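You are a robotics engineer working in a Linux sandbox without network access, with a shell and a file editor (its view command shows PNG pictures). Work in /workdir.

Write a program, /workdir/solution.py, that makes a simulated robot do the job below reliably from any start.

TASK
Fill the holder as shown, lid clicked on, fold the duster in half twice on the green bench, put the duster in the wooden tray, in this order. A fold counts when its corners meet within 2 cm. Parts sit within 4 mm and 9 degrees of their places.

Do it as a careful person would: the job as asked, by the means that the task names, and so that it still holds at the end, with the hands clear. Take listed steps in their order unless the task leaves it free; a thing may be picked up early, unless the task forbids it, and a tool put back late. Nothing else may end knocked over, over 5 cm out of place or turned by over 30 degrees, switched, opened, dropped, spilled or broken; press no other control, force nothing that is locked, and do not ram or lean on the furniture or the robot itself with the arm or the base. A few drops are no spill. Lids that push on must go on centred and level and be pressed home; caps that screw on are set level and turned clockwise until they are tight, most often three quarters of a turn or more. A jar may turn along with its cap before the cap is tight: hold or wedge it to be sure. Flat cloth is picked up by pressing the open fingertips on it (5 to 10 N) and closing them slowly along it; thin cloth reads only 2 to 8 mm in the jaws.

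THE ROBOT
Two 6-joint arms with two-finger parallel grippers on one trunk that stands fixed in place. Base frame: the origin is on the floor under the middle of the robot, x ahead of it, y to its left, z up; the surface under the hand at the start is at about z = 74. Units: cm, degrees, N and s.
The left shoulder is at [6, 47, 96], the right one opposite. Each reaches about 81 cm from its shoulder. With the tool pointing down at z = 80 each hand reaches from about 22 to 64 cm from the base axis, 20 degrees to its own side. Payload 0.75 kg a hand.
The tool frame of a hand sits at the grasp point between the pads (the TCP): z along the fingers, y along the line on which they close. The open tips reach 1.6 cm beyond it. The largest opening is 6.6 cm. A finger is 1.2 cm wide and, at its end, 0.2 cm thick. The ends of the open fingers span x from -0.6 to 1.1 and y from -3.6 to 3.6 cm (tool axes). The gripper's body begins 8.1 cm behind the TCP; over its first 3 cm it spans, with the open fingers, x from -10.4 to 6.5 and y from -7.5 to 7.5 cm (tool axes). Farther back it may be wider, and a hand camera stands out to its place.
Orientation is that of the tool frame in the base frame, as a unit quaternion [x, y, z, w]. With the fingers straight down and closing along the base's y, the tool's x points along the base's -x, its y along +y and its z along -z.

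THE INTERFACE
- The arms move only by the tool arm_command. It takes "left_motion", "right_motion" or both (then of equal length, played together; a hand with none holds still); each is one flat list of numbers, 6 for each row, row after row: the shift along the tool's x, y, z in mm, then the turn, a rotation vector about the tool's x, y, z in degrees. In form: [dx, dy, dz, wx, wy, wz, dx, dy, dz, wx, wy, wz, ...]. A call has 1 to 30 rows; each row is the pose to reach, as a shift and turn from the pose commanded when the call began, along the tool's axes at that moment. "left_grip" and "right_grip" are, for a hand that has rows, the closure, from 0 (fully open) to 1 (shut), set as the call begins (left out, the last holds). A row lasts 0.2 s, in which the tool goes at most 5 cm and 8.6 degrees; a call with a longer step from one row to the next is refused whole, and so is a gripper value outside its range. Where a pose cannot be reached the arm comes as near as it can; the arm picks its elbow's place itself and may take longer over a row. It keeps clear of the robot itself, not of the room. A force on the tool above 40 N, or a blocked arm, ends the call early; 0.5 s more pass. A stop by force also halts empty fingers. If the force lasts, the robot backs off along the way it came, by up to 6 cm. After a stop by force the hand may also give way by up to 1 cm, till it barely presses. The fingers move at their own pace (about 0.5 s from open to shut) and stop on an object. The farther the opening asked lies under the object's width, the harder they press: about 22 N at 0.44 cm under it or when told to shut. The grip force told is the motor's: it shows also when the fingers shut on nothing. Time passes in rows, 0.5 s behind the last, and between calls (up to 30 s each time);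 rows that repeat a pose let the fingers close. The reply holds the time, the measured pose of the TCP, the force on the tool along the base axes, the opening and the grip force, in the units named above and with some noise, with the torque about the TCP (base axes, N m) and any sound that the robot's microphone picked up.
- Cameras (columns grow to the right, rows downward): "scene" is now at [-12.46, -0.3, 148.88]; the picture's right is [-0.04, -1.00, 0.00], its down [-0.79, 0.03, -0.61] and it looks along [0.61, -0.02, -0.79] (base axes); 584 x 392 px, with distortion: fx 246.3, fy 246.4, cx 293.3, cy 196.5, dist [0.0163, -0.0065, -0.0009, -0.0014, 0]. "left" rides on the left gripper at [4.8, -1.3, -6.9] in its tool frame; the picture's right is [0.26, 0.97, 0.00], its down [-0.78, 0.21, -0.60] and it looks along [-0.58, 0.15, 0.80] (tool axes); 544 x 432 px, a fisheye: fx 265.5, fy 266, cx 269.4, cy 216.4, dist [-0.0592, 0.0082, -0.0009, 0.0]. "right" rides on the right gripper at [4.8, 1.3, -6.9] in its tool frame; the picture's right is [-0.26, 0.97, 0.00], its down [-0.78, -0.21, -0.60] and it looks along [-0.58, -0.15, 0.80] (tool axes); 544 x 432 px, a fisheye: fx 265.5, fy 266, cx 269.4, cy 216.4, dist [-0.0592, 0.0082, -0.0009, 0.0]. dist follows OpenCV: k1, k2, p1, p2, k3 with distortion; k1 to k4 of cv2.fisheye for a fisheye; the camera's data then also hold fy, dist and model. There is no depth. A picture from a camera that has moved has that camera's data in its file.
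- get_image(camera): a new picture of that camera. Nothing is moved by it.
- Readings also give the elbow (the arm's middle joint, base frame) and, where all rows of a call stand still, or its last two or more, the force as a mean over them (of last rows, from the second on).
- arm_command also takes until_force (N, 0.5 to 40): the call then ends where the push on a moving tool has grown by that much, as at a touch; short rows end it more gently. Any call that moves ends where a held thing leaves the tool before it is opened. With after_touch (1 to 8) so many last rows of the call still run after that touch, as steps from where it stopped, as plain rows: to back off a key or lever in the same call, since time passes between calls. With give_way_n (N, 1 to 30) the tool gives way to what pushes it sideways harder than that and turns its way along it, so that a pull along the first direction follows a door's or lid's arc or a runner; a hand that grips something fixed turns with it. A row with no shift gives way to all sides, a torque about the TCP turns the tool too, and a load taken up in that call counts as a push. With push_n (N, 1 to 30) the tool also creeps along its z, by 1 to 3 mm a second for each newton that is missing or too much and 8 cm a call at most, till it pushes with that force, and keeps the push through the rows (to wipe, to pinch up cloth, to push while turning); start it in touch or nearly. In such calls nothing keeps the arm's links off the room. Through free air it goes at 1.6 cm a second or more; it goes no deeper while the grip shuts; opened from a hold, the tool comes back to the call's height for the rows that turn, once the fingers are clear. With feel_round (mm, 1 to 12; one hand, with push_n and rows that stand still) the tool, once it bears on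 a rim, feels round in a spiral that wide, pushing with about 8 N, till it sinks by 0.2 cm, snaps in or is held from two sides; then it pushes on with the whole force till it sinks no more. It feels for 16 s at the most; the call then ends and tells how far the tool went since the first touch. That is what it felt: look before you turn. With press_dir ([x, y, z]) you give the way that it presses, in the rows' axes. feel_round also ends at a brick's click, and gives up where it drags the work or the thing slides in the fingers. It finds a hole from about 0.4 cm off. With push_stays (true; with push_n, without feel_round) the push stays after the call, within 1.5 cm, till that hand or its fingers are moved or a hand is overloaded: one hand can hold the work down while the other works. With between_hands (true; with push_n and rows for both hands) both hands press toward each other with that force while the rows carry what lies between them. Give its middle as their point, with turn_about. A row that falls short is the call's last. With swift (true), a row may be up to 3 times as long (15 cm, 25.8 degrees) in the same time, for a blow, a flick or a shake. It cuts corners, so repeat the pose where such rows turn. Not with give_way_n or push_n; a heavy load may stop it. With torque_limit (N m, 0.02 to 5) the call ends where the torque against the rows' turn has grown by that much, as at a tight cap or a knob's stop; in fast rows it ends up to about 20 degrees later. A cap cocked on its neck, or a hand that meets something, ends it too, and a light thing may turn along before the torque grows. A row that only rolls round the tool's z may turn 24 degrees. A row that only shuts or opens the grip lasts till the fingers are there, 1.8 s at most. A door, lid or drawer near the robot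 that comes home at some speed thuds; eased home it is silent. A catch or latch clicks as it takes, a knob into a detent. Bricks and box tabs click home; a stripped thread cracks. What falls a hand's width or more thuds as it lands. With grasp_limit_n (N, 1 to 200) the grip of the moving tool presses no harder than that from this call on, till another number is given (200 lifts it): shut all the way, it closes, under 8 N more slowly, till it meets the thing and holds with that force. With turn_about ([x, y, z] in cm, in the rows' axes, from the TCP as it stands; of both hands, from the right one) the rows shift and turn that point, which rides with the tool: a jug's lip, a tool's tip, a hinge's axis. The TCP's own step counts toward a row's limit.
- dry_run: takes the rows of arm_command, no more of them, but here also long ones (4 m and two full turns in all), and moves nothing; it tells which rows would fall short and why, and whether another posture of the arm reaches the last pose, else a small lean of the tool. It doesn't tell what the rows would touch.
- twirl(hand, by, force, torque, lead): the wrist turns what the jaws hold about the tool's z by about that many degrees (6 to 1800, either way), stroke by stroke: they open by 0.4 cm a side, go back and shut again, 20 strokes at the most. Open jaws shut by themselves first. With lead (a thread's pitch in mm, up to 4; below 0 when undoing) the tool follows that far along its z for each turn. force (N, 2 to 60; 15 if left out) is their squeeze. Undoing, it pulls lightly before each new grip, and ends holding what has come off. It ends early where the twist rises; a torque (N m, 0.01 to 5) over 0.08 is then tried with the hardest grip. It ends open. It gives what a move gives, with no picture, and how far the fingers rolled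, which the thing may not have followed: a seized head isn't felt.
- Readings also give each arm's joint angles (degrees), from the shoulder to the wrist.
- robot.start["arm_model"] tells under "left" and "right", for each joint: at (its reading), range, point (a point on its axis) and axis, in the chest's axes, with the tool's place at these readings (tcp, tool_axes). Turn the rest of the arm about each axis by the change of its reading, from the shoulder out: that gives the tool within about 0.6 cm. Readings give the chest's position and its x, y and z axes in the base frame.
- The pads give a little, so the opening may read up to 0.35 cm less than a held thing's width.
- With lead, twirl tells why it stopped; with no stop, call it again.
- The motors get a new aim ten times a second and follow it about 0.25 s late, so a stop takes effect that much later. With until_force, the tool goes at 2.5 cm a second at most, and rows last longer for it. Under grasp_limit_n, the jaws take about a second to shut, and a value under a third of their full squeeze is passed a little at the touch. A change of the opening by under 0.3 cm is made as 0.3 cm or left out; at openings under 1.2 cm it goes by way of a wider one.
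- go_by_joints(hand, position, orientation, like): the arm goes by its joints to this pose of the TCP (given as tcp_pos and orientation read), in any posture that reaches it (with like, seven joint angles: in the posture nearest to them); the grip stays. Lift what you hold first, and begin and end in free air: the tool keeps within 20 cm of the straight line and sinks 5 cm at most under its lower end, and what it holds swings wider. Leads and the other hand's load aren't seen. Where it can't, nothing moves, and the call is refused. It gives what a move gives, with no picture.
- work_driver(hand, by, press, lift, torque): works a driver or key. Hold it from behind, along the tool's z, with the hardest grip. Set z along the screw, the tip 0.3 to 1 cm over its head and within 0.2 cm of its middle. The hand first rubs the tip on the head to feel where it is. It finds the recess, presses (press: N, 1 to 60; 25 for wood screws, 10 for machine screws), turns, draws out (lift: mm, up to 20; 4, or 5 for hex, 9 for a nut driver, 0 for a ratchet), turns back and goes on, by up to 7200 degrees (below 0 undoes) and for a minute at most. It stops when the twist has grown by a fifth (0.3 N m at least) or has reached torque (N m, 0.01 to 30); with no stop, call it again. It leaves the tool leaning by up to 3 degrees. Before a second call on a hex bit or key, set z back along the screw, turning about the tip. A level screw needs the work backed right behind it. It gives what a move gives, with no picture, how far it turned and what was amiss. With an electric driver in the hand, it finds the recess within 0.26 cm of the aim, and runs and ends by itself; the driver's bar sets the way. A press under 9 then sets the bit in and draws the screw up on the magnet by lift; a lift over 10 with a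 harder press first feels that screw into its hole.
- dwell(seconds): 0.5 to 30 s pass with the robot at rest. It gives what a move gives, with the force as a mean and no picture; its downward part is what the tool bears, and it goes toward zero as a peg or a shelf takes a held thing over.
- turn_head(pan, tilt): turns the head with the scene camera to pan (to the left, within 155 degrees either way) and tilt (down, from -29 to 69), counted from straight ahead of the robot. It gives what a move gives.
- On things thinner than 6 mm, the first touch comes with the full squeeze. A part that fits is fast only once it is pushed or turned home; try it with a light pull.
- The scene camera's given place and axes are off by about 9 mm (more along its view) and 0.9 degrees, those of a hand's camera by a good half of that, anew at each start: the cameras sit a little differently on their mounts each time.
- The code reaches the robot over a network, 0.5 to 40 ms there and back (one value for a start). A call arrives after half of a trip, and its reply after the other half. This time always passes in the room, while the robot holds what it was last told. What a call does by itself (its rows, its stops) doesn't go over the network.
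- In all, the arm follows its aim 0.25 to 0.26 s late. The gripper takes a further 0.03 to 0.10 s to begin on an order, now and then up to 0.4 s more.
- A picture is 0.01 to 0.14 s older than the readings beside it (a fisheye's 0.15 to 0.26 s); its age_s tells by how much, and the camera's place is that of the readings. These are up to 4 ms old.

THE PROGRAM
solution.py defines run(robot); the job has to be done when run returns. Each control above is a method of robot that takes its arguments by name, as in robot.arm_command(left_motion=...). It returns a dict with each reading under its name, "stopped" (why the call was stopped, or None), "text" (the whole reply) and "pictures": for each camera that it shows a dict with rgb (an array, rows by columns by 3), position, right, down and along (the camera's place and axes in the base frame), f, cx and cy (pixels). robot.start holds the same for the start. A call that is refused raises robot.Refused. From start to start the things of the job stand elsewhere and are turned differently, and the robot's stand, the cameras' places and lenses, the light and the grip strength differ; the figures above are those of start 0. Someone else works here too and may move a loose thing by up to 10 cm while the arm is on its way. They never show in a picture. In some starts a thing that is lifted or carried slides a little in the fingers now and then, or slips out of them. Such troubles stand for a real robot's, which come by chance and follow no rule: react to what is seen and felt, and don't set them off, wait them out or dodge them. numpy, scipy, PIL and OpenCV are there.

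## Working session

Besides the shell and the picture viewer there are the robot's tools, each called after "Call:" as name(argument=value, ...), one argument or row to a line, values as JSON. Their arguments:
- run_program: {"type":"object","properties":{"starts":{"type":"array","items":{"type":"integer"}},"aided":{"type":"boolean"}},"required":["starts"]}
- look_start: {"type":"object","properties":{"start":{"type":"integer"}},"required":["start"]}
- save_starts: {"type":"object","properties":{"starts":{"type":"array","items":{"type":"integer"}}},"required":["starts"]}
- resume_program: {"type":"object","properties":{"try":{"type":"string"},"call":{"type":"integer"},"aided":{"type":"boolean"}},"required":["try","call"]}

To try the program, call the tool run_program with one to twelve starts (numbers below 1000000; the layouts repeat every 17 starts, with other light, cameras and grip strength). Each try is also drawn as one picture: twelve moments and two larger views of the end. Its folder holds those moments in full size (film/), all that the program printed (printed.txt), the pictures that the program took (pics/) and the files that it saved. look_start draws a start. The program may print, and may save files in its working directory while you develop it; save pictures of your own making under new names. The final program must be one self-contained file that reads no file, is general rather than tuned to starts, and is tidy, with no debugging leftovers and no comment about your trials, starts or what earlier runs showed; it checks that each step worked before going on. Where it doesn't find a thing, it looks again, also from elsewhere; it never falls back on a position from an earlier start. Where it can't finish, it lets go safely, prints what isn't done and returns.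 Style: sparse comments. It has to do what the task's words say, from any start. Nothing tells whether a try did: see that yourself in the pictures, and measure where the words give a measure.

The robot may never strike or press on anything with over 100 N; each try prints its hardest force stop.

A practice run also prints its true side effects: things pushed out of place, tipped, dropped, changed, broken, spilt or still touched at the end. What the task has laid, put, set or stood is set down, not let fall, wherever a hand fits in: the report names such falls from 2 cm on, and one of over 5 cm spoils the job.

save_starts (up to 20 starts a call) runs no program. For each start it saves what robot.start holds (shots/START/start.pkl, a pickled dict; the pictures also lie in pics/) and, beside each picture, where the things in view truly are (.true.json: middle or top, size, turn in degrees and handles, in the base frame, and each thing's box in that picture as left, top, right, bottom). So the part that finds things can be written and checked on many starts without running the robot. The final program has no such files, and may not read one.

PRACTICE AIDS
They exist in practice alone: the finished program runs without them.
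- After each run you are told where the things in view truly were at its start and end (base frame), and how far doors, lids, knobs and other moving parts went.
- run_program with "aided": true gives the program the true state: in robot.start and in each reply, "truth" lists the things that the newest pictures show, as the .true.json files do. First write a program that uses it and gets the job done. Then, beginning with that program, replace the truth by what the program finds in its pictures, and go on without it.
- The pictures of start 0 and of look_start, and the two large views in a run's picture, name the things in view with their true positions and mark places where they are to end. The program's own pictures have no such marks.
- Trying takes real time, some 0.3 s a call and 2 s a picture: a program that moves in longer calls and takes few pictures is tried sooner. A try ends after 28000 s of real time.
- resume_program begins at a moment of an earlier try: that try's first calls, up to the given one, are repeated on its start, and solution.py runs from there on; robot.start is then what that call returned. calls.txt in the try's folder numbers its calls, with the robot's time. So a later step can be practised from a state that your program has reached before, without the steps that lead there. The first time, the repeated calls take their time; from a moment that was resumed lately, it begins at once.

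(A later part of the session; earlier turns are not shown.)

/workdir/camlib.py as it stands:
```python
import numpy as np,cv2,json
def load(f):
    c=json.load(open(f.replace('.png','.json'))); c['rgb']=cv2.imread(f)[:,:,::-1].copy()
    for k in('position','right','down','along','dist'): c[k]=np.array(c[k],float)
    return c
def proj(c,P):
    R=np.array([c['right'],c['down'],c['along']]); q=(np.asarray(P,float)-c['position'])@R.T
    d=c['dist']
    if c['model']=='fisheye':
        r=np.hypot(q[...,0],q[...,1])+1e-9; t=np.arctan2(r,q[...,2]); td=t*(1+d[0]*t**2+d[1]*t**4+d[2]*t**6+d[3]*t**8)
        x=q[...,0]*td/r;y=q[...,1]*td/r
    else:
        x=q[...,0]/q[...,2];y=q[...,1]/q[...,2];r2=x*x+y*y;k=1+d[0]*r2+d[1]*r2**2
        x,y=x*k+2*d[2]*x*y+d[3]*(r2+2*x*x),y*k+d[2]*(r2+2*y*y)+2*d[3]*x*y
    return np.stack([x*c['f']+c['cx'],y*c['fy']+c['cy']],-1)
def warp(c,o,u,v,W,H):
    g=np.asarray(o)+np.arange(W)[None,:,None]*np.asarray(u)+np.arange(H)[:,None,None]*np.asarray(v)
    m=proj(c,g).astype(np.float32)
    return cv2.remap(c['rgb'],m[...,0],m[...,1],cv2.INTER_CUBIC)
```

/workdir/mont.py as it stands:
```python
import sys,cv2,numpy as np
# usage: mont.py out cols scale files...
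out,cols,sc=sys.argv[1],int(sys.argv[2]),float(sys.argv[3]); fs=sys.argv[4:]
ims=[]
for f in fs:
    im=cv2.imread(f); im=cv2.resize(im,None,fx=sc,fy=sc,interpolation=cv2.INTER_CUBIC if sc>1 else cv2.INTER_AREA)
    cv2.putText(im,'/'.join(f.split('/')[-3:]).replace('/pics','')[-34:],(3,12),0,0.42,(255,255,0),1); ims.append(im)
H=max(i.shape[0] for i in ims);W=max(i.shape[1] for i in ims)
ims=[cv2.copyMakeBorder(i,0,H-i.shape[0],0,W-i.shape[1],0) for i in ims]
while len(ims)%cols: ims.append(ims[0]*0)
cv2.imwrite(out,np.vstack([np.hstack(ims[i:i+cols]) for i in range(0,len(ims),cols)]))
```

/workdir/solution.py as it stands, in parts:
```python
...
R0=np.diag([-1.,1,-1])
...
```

View /workdir/pics/a.png

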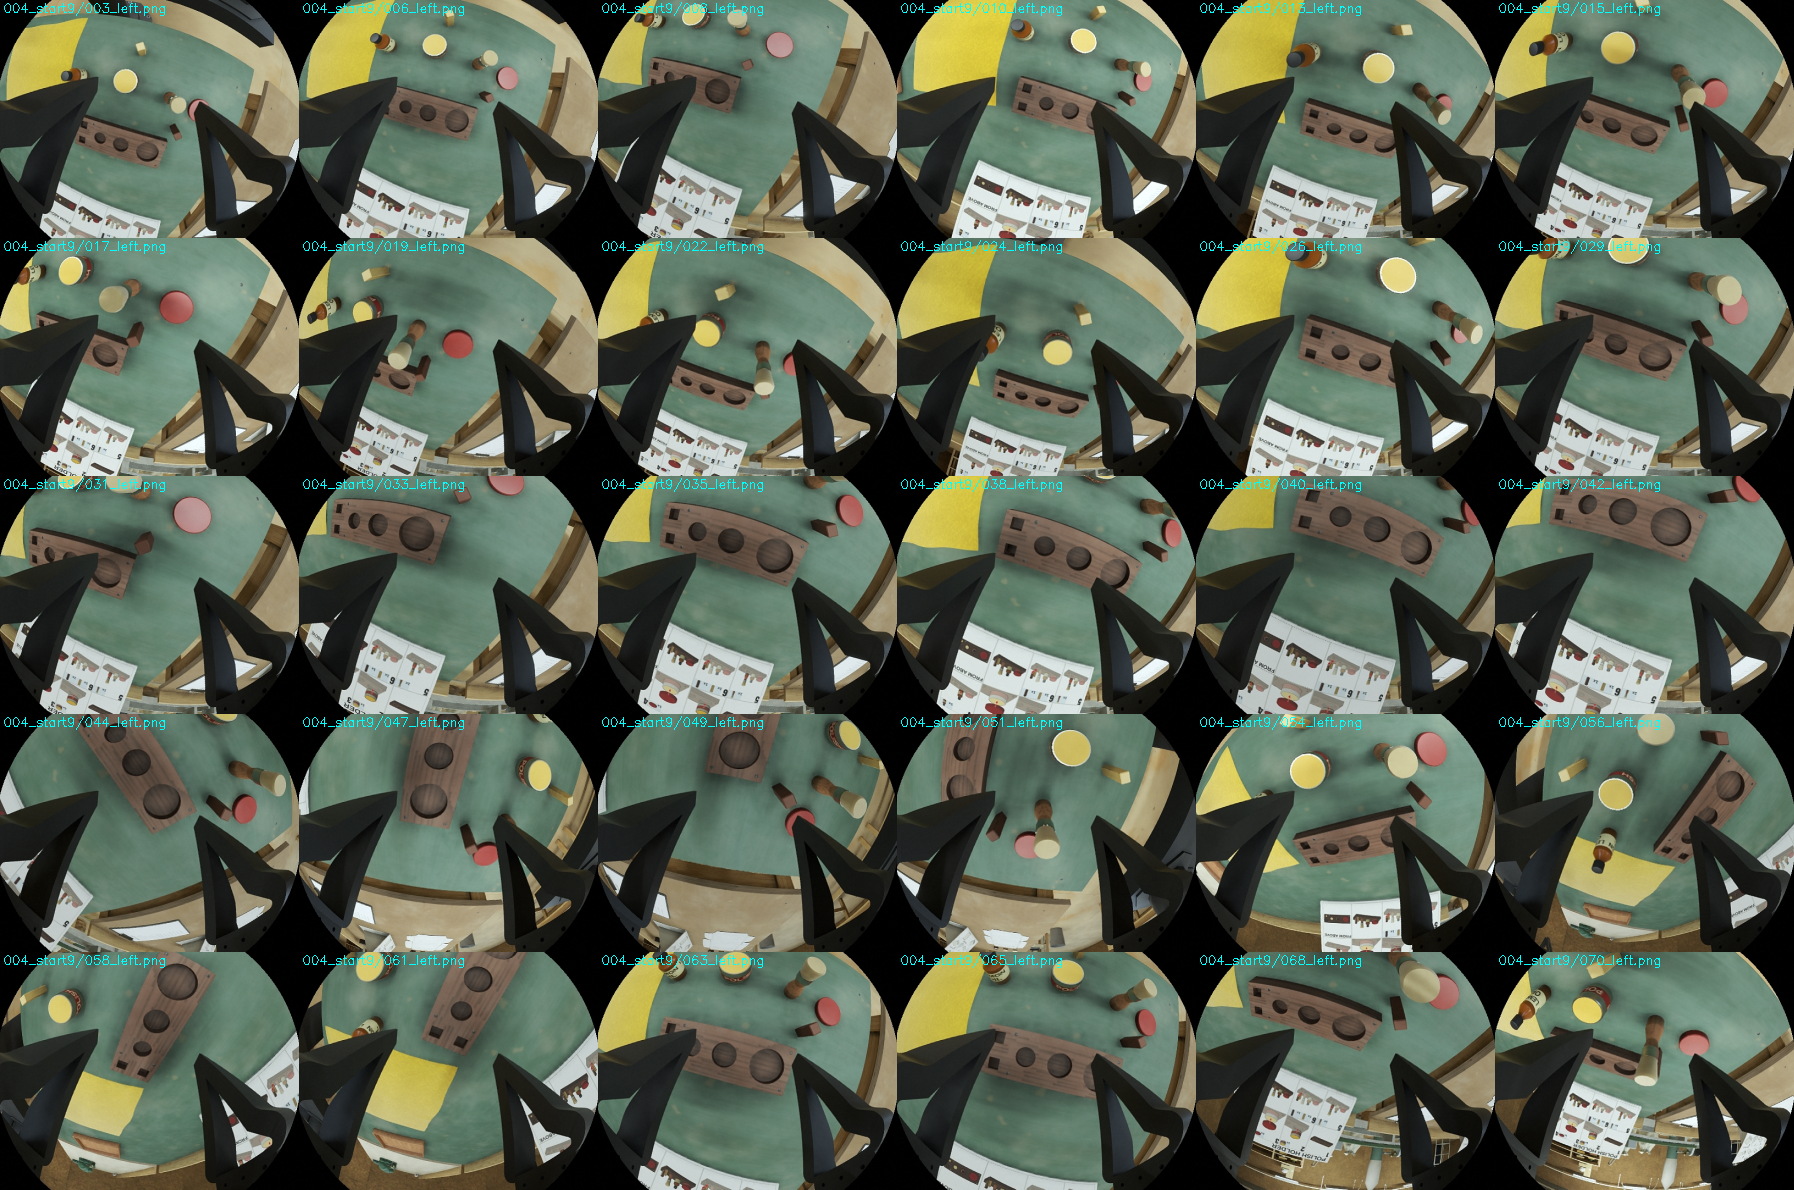

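View /workdir/pics/b.png

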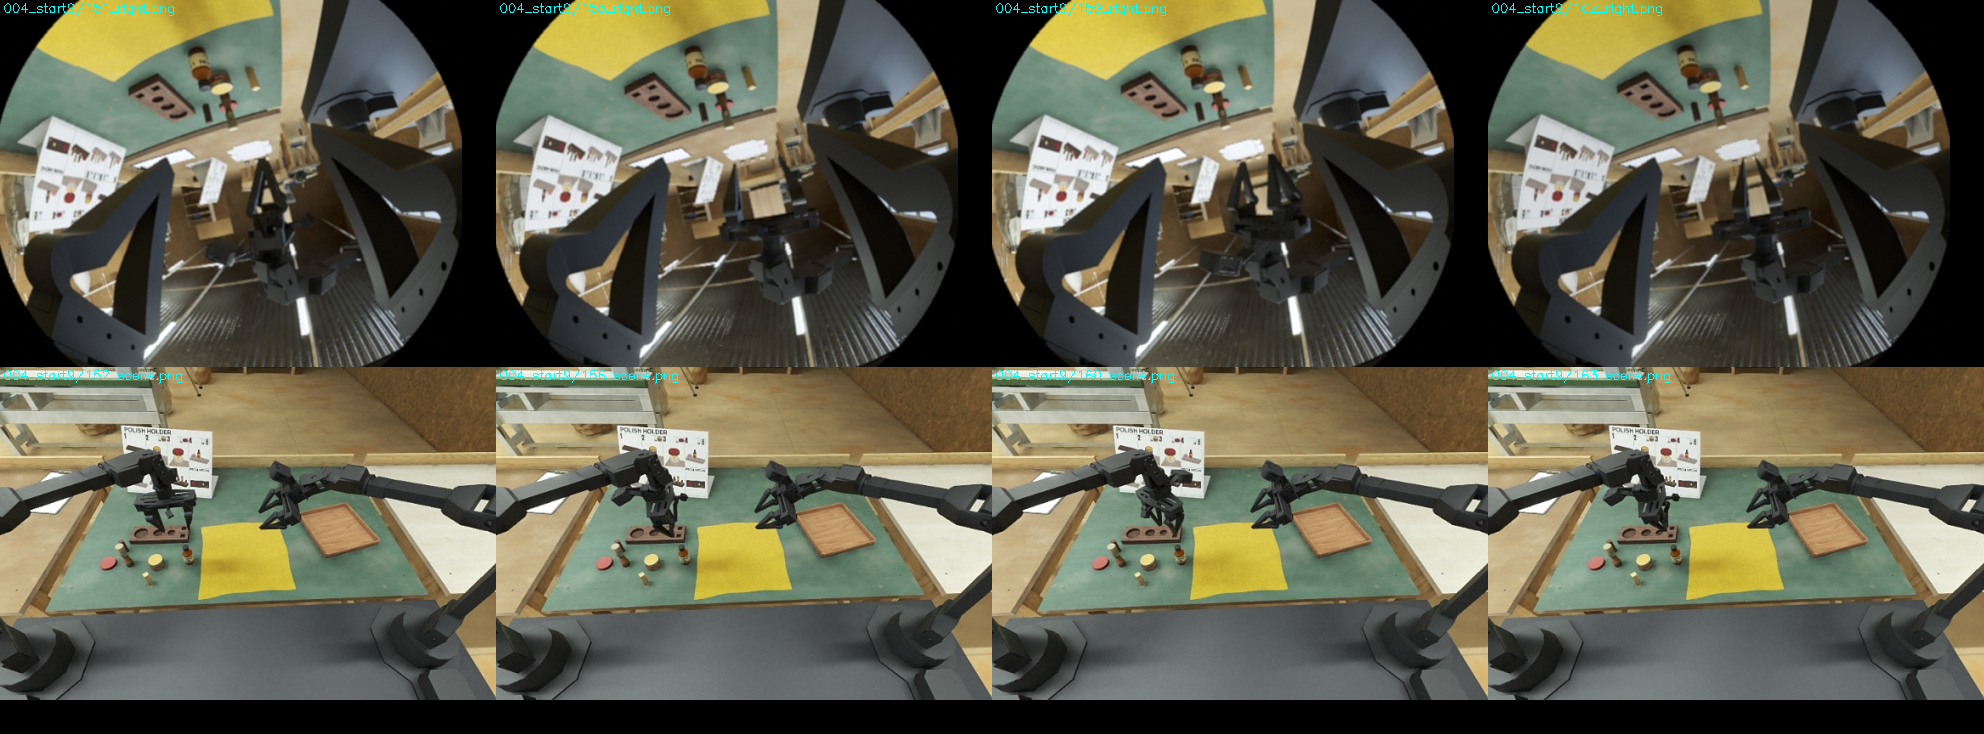

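```bash
cd /workdir; cat >> camlib.py <<'E'
def rays_cam(c,uv):
    uv=np.asarray(uv,float); x=(uv[...,0]-c['cx'])/c['f']; y=(uv[...,1]-c['cy'])/c['fy']; d=c['dist']
    if c['model']=='fisheye':
        td=np.hypot(x,y)+1e-9; t=td.copy()
        for _ in range(12): t=td/(1+d[0]*t**2+d[1]*t**4+d[2]*t**6+d[3]*t**8)
        s=np.sin(t)/td; return np.stack([x*s,y*s,np.cos(t)],-1)
    x0,y0=x.copy(),y.copy()
    for _ in range(8):
        r2=x*x+y*y;k=1+d[0]*r2+d[1]*r2**2
        x,y=(x0-2*d[2]*x*y-d[3]*(r2+2*x*x))/k,(y0-d[2]*(r2+2*y*y)-2*d[3]*x*y)/k
    v=np.stack([x,y,np.ones_like(x)],-1); return v/np.linalg.norm(v,axis=-1,keepdims=True)
def Rc(c): return np.array([c['right'],c['down'],c['along']]).T
def withpose(c,R,p):
    d=dict(c); d['right'],d['down'],d['along']=R.T; d['position']=p; return d
def onplane(c,uv,z):
    r=rays_cam(c,uv)@Rc(c).T; return c['position']+r*((z-c['position'][2])/r[...,2])[...,None]
E
cat > ba.py <<'E'
import sys,pickle
from camlib import *
from scipy.spatial.transform import Rotation as Rot
from scipy.optimize import least_squares
from scipy.sparse import lil_matrix
d=sys.argv[1]; L=pickle.load(open(d+'/log.pkl','rb'))
C=[p for c,i,p in L['pics'] if c=='left'][:32]
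st=np.array([cv2.cvtColor(c['rgb'],cv2.COLOR_RGB2GRAY) for c in C])
mask=(np.percentile(st,80,axis=0)>85).astype(np.uint8); mask=cv2.erode(mask,np.ones((9,9)))
sift=cv2.SIFT_create(contrastThreshold=0.008,edgeThreshold=8,enable_precise_upscale=True)
F=[]
for c,g in zip(C,st):
    k,de=sift.detectAndCompute(g,mask); uv=np.array([x.pt for x in k]); F.append((uv,de,rays_cam(c,uv)))
par={}
def find(a):
    while par.setdefault(a,a)!=a: a=par[a]
    return a
bf=cv2.BFMatcher()
for i in range(len(C)):
  for j in range(i):
    m=[a for a,b in bf.knnMatch(F[i][1],F[j][1],k=2) if a.distance<.75*b.distance]
    if len(m)<15: continue
    a=np.array([x.queryIdx for x in m]);b=np.array([x.trainIdx for x in m])
    ra,rb=F[i][2][a],F[j][2][b]
    t=C[j]['position']-C[i]['position']; t/=np.linalg.norm(t)
    wa,wb=ra@Rc(C[i]).T,rb@Rc(C[j]).T
    ok=(np.abs(np.cross(wa,wb)@t)<.1)&(ra[:,2]>.35)&(rb[:,2]>.35)
    if ok.sum()<15: continue
    a,b,ra,rb=a[ok],b[ok],ra[ok],rb[ok]
    E,inl=cv2.findEssentialMat(ra[:,:2]/ra[:,2:],rb[:,:2]/rb[:,2:],np.eye(3),cv2.RANSAC,.999,.004)
    if E is None or inl.sum()<14: continue
    for x,y in zip(a[inl[:,0]>0],b[inl[:,0]>0]): par[find((i,x))]=find((j,y))
tr={}
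for k in list(par): tr.setdefault(find(k),[]).append(k)
obs=[];X=[]
for t in tr.values():
    seen={}
    for i,x in t: seen.setdefault(i,[]).append(x)
    t=[(i,x[0]) for i,x in seen.items() if len(x)==1]
    if len(t)<3: continue
    A=np.zeros((3,3));b=np.zeros(3)
    for i,x in t:
        r=Rc(C[i])@F[i][2][x];M=np.eye(3)-np.outer(r,r);A+=M;b+=M@C[i]['position']
    if np.linalg.eigvalsh(A)[0]<.01: continue
    p=np.linalg.solve(A,b)
    if np.linalg.norm(p-[45,30,74])>90: continue
    if max(np.linalg.norm(proj(C[i],p)-F[i][0][x]) for i,x in t)>25: continue
    for i,x in t: obs.append((i,len(X),*F[i][2][x],*F[i][0][x]))
    X.append(p)
obs=np.array(obs);X=np.array(X);ci=obs[:,0].astype(int);pi=obs[:,1].astype(int);n=len(C)
print(len(X),len(obs),np.bincount(ci,minlength=n))
R=np.array([Rc(c) for c in C]);P=np.array([c['position'] for c in C]);R0=R.copy();P0=P.copy()
from scipy.sparse import coo_matrix,identity
from scipy.sparse.linalg import spsolve
def skew(v):
    z=np.zeros(len(v));return np.array([[z,-v[:,2],v[:,1]],[v[:,2],z,-v[:,0]],[-v[:,1],v[:,0],z]]).transpose(2,0,1)
for it in range(25):
    v=X[pi]-P[ci];dd=np.linalg.norm(v,axis=1);u=v/dd[:,None];w=np.einsum('nij,nj->ni',R[ci],obs[:,2:5])
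    r=(u-w)*265;e=np.linalg.norm(r,axis=1);sc=max(.5,8*.7**it);wt=1/np.sqrt(1+(e/sc)**2)
    Ju=(np.eye(3)-u[:,:,None]*u[:,None])/dd[:,None,None]*265
    J=np.concatenate([skew(w)*265,-Ju,Ju],2)*wt[:,None,None]
    cols=np.concatenate([ci[:,None]*6+np.arange(6),6*n+pi[:,None]*3+np.arange(3)],1)
    J=coo_matrix((J.ravel(),(np.repeat(np.arange(3*len(obs)),9),np.repeat(cols[:,None],3,1).ravel())),shape=(3*len(obs),6*n+3*len(X))).tocsr()
    pw=np.r_[np.tile([3,3,3,.3,.3,.3],n),np.full(3*len(X),1e-3)]
    pr=np.r_[np.c_[Rot.from_matrix(R@R0.transpose(0,2,1)).as_rotvec(),P-P0].ravel(),np.zeros(3*len(X))]
    from scipy.sparse import diags
    dx=spsolve((J.T@J+diags(pw**2)).tocsc(),-(J.T@(r*wt[:,None]).ravel()+pw**2*pr))
    dc=dx[:6*n].reshape(n,6);R=Rot.from_rotvec(dc[:,:3]).as_matrix()@R;P=P+dc[:,3:];X=X+dx[6*n:].reshape(-1,3)
print('median err',np.median(e),(e<1).mean())
good=np.bincount(pi,e>1.2,len(X))==0
pickle.dump(dict(C=C,R=R,P=P,X=X[good],mask=mask),open(d+'/ba.pkl','wb'))
E
for s in 0 9 14; do python3 ba.py runs/004_start$s; done
```

```text
863 4946 [164 188 132 210 149 197 120  77 138 109 183 191 116 165 244 221 230 221
 185 123  65 100 143 119 165 120 182 214 206 105  76  88]
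median err 0.2720121591895205 0.8639304488475535
724 4280 [132 160 137 180 201 149  96  85 114 118 183 163 115 158 199 218 217 197
 129  74  28  64 124  85 148 120 132 122 162  90  77 103]
median err 0.2321736735573458 0.8724299065420561
839 5218 [171 206 143 215 204 239 122 107 159 164 211 221 140 173 241 243 262 224
 169  97  25  72 174  93 139 132 156 160 191 133  96 136]
median err 0.22932838235334743 0.895170563434266
```

```bash
cd /workdir; cat > anchor.py <<'E'
import sys,pickle
from camlib import *
from scipy.spatial.transform import Rotation as Rot
from scipy.ndimage import map_coordinates
from scipy.optimize import least_squares
d=sys.argv[1]; B=pickle.load(open(d+'/ba.pkl','rb')); L=pickle.load(open(d+'/log.pkl','rb'))
T={t['name']:t for t in L['start']['truth']}
X,R,P,C=B['X'],B['R'],B['P'],B['C']
rng=np.random.default_rng(0);best=(0,)
Y=X[(np.abs(X[:,2]-74)<3)]
for _ in range(4000):
    a,b,c=Y[rng.choice(len(Y),3,replace=False)];n=np.cross(b-a,c-a);n/=np.linalg.norm(n)+1e-9
    if abs(n[2])<.99: continue
    k=np.abs((Y-a)@n)<.08; s=k.sum()*np.sqrt(np.linalg.det(np.cov(Y[k,:2].T))+1e-9)**.25 if k.sum()>5 else 0
    if s>best[0]: best=(s,k)
Z=Y[best[1]];m=Z.mean(0);n=np.linalg.svd(Z-m)[2][2];n*=np.sign(n[2]);print('plane',len(Z),n,m)
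Q=Rot.align_vectors([[0,0,1]],[n])[0].as_matrix();o=np.r_[m[:2],74]
X=(X-m)@Q.T+o;P=(P-m)@Q.T+o;R=Q@R
def cams(): return [withpose(c,r,p) for c,r,p in zip(C,R,P)]
def blob(name,test,z,rad):
    A=np.zeros((3,3));b=np.zeros(3);rs=[]
    p0=np.r_[T[name]['centre'][:2],z]
    for c in cams():
        uv=proj(c,p0)
        if not(0<uv[0]<544 and 0<uv[1]<432): continue
        im=warp(c,p0-[6,6,0],[.05,0,0],[0,.05,0],240,240);mk=test(im.astype(float)).astype(np.uint8)
        nn,lab,st,ce=cv2.connectedComponentsWithStats(mk)
        for k in range(1,nn):
            cn=max(cv2.findContours((lab==k).astype(np.uint8),0,1)[0],key=len);(x,y),r=cv2.minEnclosingCircle(cn)
            if abs(r*.05/rad-1)<.12 and st[k,4]>.9*np.pi*r*r:
                q=p0-[6,6,0]+np.r_[ce[k]*.05,0];v=q-c['position'];v/=np.linalg.norm(v);M=np.eye(3)-np.outer(v,v);A+=M;b+=M@c['position'];rs.append(r*.05)
    return np.linalg.solve(A,b),len(rs),np.median(rs)
tin=blob('polish tin',lambda i:(i[...,0]>150)&(i[...,1]>130)&(i[...,0]>=i[...,1]-5),78.2,2.6)
lid=blob('red lid',lambda i:(i[...,0]>i[...,1]*1.25),75.0,2.85)
print(tin,T['polish tin']['centre']);print(lid,T['red lid']['centre'])
pickle.dump(dict(C=C,R=R,P=P,X=X,T=T,mask=B['mask']),open(d+'/ba2.pkl','wb'))
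def mosaic(z,x0,y0,W,H,s):
    ims=[]
    for c in cams():
        a=warp(c,[x0,y0,z],[0,-s,0],[-s,0,0],W,H).astype(np.float32)
        mm=dict(c);mm['rgb']=B['mask']*255;k=warp(mm,[x0,y0,z],[0,-s,0],[-s,0,0],W,H)>200
        a[~k]=np.nan;ims.append(a)
    return np.nan_to_num(np.nanmedian(ims,0)).astype(np.uint8)
im=mosaic(74,72,66,700,500,.1)
for n,t in T.items():
    for p in t.get('corners',[t.get('centre',[0,0,0])]): cv2.drawMarker(im,(int((66-p[1])*10),int((72-p[0])*10)),(255,0,255),0,10)
cv2.imwrite(d+'/mos.png',im[:,:,::-1])
print(np.histogram(X[:,2],np.arange(73,80,.25))[0])
E
for s in 0 9 14; do python3 -W ignore anchor.py runs/004_start$s; done; python3 mont.py pics/a.png 3 0.9 runs/004_start{0,9,14}/mos.png
```

```text
plane 33 [-0.01117653  0.11014248  0.99385297] [55.069419   39.10650405 76.24788347]
(array([42.60492831, 26.56069837, 75.56695266]), 4, np.float64(2.34700345993042)) [42.6, 28.0, 76.1]
(array([39.46707389, 16.55237802, 71.68750341]), 13, np.float64(2.763223457336426)) [39.0, 18.1, 74.6]
[20 49 48 48 36 10  2  2  7 14 10  4  8 14  9  9 12 10  5  6  7  2  2  2
  4  1  0]
plane 122 [-0.00925887 -0.05954988  0.99818239] [54.02463206 29.02629401 76.23323263]
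(array([39.56254469, 30.15606223, 75.7394068 ]), 3, np.float64(2.3353851318359378)) [40.1, 29.4, 76.1]
(array([41.98833703, 48.63335791, 72.4719808 ]), 5, np.float64(2.7986703872680665)) [41.7, 47.8, 74.6]
[ 1  1 13 81 88  8  3  0  3  1  2  4  4  8  8  8  7  4 13  4 12  3  5  6
  2  2  0]
plane 124 [ 0.01618438 -0.03477803  0.99926401] [55.14852396 28.88886705 76.23399436]
(array([ 43.7780568 ,  21.19916653, 108.43310462]), 1, np.float64(2.3289384841918945)) [42.9, 17.9, 76.1]
(array([37.23391285, 34.68671861, 72.15074321]), 19, np.float64(2.744058990478516)) [37.4, 34.0, 74.6]
[ 3  1  9 94 93  3  1  4  1  3  4 11  9  2  5  7  4  7  8  8  7  5  4  3
  5  1  1]
```

View /workdir/pics/a.png

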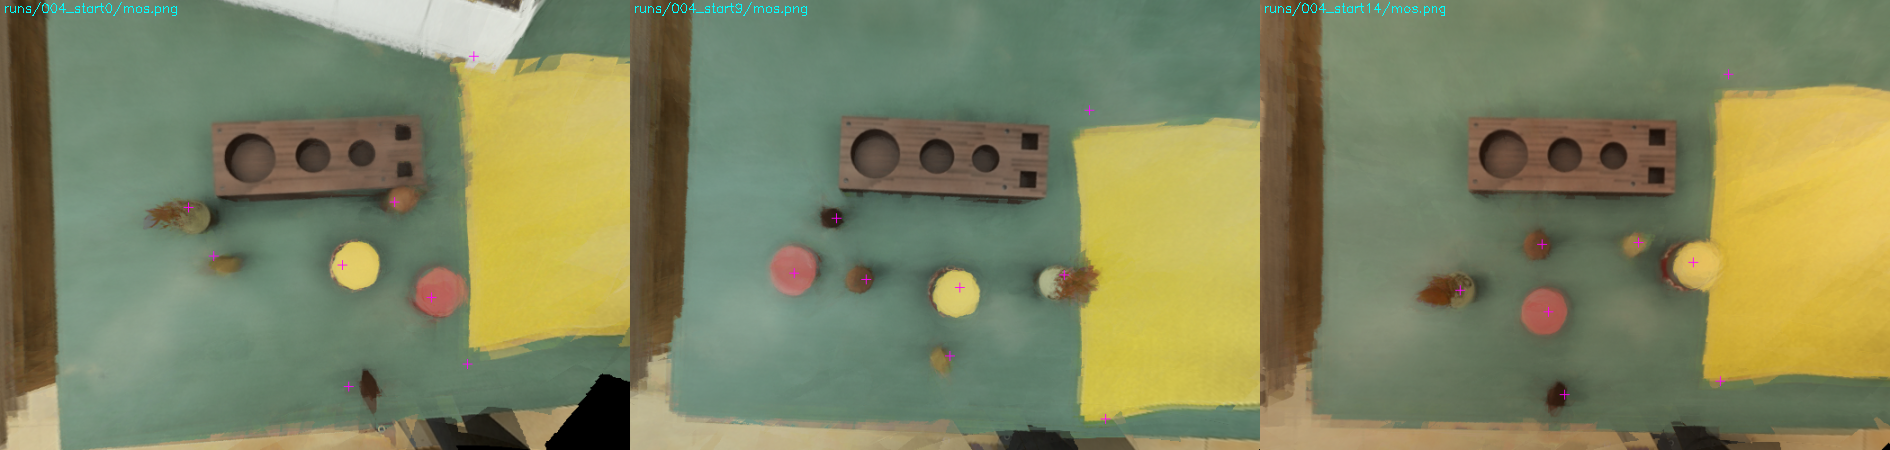

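```bash
cd /workdir; cat > anchor.py <<'E'
import sys,pickle
from camlib import *
from scipy.spatial.transform import Rotation as Rot
from scipy.optimize import minimize,least_squares
d=sys.argv[1]; B=pickle.load(open(d+'/ba.pkl','rb')); L=pickle.load(open(d+'/log.pkl','rb'))
T={t['name']:t for t in L['start']['truth']}
X,R,P,C=B['X'],B['R'],B['P'],B['C']
def cams(): return [withpose(c,r,p) for c,r,p in zip(C,R,P)]
ch=[]
for c in C:
    i=cv2.GaussianBlur(c['rgb'].astype(np.float32),(0,0),.8)+8
    a=(i[...,0]-i[...,1])/i.sum(2); a=np.clip(a,np.median(a[100:200,200:350])+.02,0.0); a[B['mask']==0]=np.nan; ch.append(a)
o=np.array([45,30,74.])
b=T['green bench']['top'];du=np.array(T['duster']['corners'])
gx,gy=np.meshgrid(np.arange(b[0]-44,68,.3),np.arange(-10,b[1]+68,.3))
ed=np.minimum(np.abs(gx-(b[0]-40))+99*(gy<15),np.abs(gy-(b[1]+64)))<3
pd=np.array([abs(cv2.pointPolygonTest(du[:,:2].astype(np.float32),(x,y),True))<3 for x,y in zip(gx.ravel(),gy.ravel())]).reshape(gx.shape)
G=np.c_[gx[ed|pd],gy[ed|pd]];G=G[:len(G)//100*100].reshape(-1,100,2)
def cost(x):
    z=74+x[0]+(G-o[:2])@x[1:]*.05; g=np.dstack([G,z]);S=[]
    for c,a in zip(cams(),ch):
        m=proj(c,g).astype(np.float32);s=cv2.remap(a,m[...,0],m[...,1],1,borderValue=np.nan);s[np.linalg.norm(g-c['position'],axis=2)>45]=np.nan;S.append(s)
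    S=np.array(S);return np.nanmean(np.minimum(np.abs(S-np.nanmedian(S,0)),.02))
r=minimize(cost,np.zeros(3),method='Nelder-Mead',options=dict(initial_simplex=np.r_[np.zeros((1,3)),np.eye(3)*.6],xatol=.01,fatol=1))
print('plane dz',r.x[0],'slope deg',np.degrees(r.x[1:]*.05))
n=np.r_[-r.x[1:]*.05,1];m=o+[0,0,r.x[0]]
Q=Rot.align_vectors([[0,0,1]],[n])[0].as_matrix()
X=(X-m)@Q.T+o;P=(P-m)@Q.T+o;R=Q@R
def blob(name,test,z,rad,tol=.15):
    A=np.zeros((3,3));b=np.zeros(3);rs=[]
    p0=np.r_[T[name]['centre'][:2],z]
    for c in cams():
        uv=proj(c,p0)
        if not(0<uv[0]<544 and 0<uv[1]<432): continue
        im=warp(c,p0-[6,6,0],[.05,0,0],[0,.05,0],240,240);mk=test(im.astype(float)).astype(np.uint8)
        nn,lab,st,ce=cv2.connectedComponentsWithStats(mk)
        for k in range(1,nn):
            cn=max(cv2.findContours((lab==k).astype(np.uint8),0,1)[0],key=len);(x,y),r=cv2.minEnclosingCircle(cn)
            if abs(r*.05/rad-1)<tol and st[k,4]>.85*np.pi*r*r:
                q=p0-[6,6,0]+np.r_[ce[k]*.05,0];v=q-c['position'];v/=np.linalg.norm(v);M=np.eye(3)-np.outer(v,v);A+=M;b+=M@c['position'];rs.append(r*.05)
    return np.linalg.solve(A,b),len(rs),np.median(rs)
tin=blob('polish tin',lambda i:(i[...,0]>170)&(i[...,1]>150)&(i[...,0]>=i[...,1]-15),78.2,2.4)
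lid=blob('red lid',lambda i:(i[...,0]>i[...,1]*1.25),74.7,2.85)
print(tin,T['polish tin']['centre']);print(lid,T['red lid']['centre'])
a=np.array([tin[0][:2],lid[0][:2]])@[1,1j];b_=np.array([T['polish tin']['centre'][:2],T['red lid']['centre'][:2]])@[1,1j]
k=(b_[1]-b_[0])/(a[1]-a[0]);print('scale',abs(k),'rot',np.degrees(np.angle(k)))
Q=Rot.from_rotvec([0,0,np.angle(k)]).as_matrix();m=np.r_[a.mean().real,a.mean().imag,74];o=np.r_[b_.mean().real,b_.mean().imag,74]
X=abs(k)*(X-m)@Q.T+o;P=abs(k)*(P-m)@Q.T+o;R=Q@R
pickle.dump(dict(C=C,R=R,P=P,X=X,T=T,mask=B['mask']),open(d+'/ba2.pkl','wb'))
def mosaic(z,x0,y0,W,H,s):
    ims=[]
    for c in cams():
        a=warp(c,[x0,y0,z],[0,-s,0],[-s,0,0],W,H).astype(np.float32)
        mm=dict(c);mm['rgb']=B['mask']*255;k=warp(mm,[x0,y0,z],[0,-s,0],[-s,0,0],W,H)>200
        a[~k]=np.nan;ims.append(a)
    return np.nan_to_num(np.nanmedian(ims,0)).astype(np.uint8)
im=mosaic(74,72,66,700,500,.1)
for n,t in T.items():
    for p in t.get('corners',[t.get('centre',[0,0,0])]): cv2.drawMarker(im,(int((66-p[1])*10),int((72-p[0])*10)),(255,0,255),0,10)
cv2.rectangle(im,(int((66-b[1]-64)*10),int((72-b[0]+40)*10)),(900,-10),(255,0,255))
cv2.imwrite(d+'/mos.png',im[:,:,::-1])
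print(np.histogram(X[:,2],np.arange(73,80,.25))[0])
J=[L['log'][i] for c,i,p in L['pics'] if c=='left']
np.set_printoptions(precision=2,suppress=True,linewidth=200)
for c,r,p,j in list(zip(C,R,P,J))[::2]:
    Q=r@Rc(c).T;t=np.array(j[3]['left_tcp_pos'])
    print(j[1].round(),np.array(j[3]['left_joint angles'])[[0,1,3,4,5,6]].round(),'rot',Rot.from_matrix(Q).as_rotvec(degrees=True),'tcp',p+Q@(t-c['position'])-t)
E
for s in 0 9 14; do python3 -W ignore anchor.py runs/004_start$s; done; python3 mont.py pics/a.png 3 0.9 runs/004_start{0,9,14}/mos.png
```

```text
plane dz 15.313727498714233 slope deg [-33.05599798  -0.26359606]
plane dz 4.922864163772299 slope deg [-5.01000107  7.86210284]
plane dz 4.972934796258378 slope deg [-8.13840519  7.07424534]Traceback (most recent call last):
  File "/workdir/anchor.py", line 42, in <module>
    tin=blob('polish tin',lambda i:(i[...,0]>170)&(i[...,1]>150)&(i[...,0]>=i[...,1]-15),78.2,2.4)
  File "/workdir/anchor.py", line 41, in blob
    return np.linalg.solve(A,b),len(rs),np.median(rs)
           ~~~~~~~~~~~~~~~^^^^^
    r = gufunc(a, b, signature=signature)
    raise LinAlgError("Singular matrix")
numpy.linalg.LinAlgError: Singular matrix
Traceback (most recent call last):
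  File "/workdir/anchor.py", line 43, in <module>
    lid=blob('red lid',lambda i:(i[...,0]>i[...,1]*1.25),74.7,2.85)
  File "/workdir/anchor.py", line 41, in blob
    return np.linalg.solve(A,b),len(rs),np.median(rs)
           ~~~~~~~~~~~~~~~^^^^^
numpy.linalg.LinAlgError: Singular matrix
Traceback (most recent call last):
  File "/workdir/anchor.py", line 43, in <module>
    lid=blob('red lid',lambda i:(i[...,0]>i[...,1]*1.25),74.7,2.85)
  File "/workdir/anchor.py", line 41, in blob
    return np.linalg.solve(A,b),len(rs),np.median(rs)
           ~~~~~~~~~~~~~~~^^^^^
numpy.linalg.LinAlgError: Singular matrix
```

View /workdir/pics/a.png

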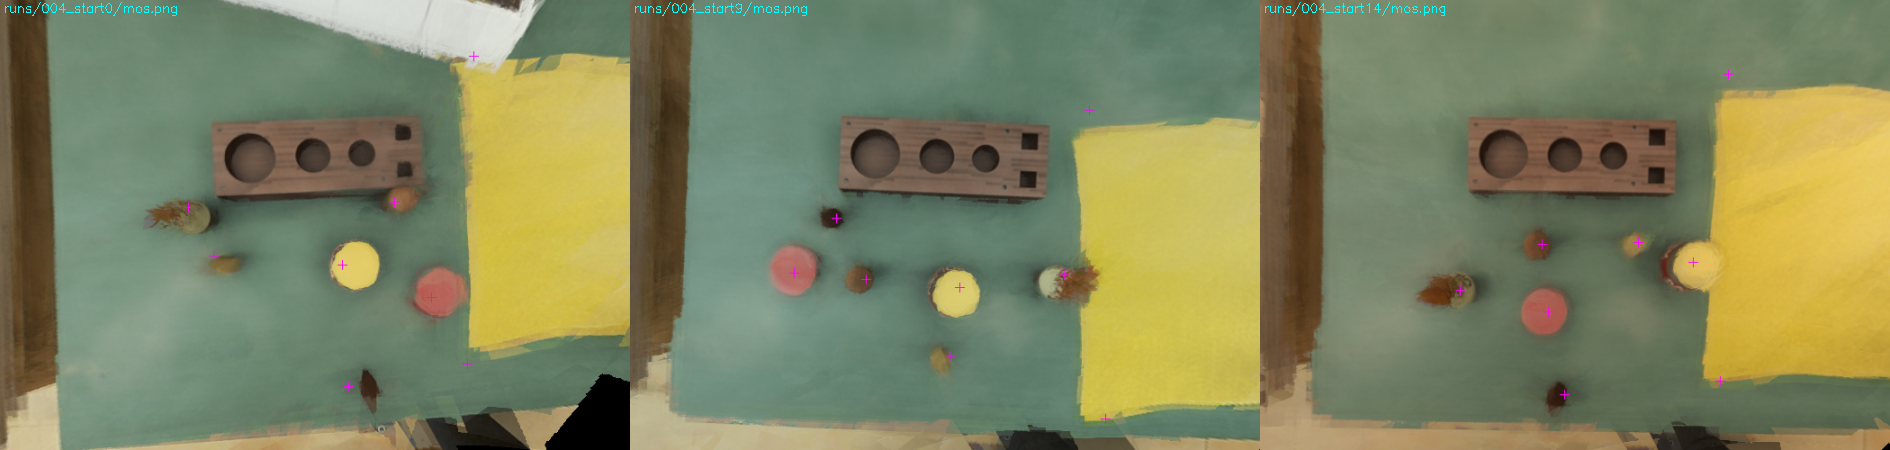

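```bash
cd /workdir; cat > crops.py <<'E'
import sys,pickle
from camlib import *
def virt(c,p,up=(0,0,1),W=240,H=300,s=.05):
    v=p-c['position'];v/=np.linalg.norm(v);r=np.cross(v,up);r/=np.linalg.norm(r);d=np.cross(v,r)
    return warp(c,p-r*s*W/2-d*s*H/2,r*s,d*s,W,H)
if __name__=='__main__':
  rows=[]
  for n in('polish tin','lemon oil bottle','round wax brush','pale filler stick','red lid'):
    c_=[]
    for s in(0,9,14):
        L=pickle.load(open(f'runs/004_start{s}/log.pkl','rb'));T={t['name']:t for t in L['start']['truth']};p=np.array(T[n]['centre'])
        o=[]
        for k,i,c in L['pics'][:32]:
            v=p-c['position'];dd=np.linalg.norm(v);uv=proj(c,p)
            if 40<uv[1]<170 and 100<uv[0]<480 or (200<uv[0]<340 and 40<uv[1]<330): o.append((dd*(1+2*abs(v[2]/dd)),i,c))
        o.sort(key=lambda x:x[:2])
        c_+=[virt(c,p,H=280 if 'o' in n[-6:] or 'brush' in n else 170) for _,_,c in o[:2]]
    rows.append(np.hstack(c_))
  cv2.imwrite('pics/a.png',np.vstack(rows)[:,:,::-1])
E
python3 crops.py
```

```text
(no output)
```

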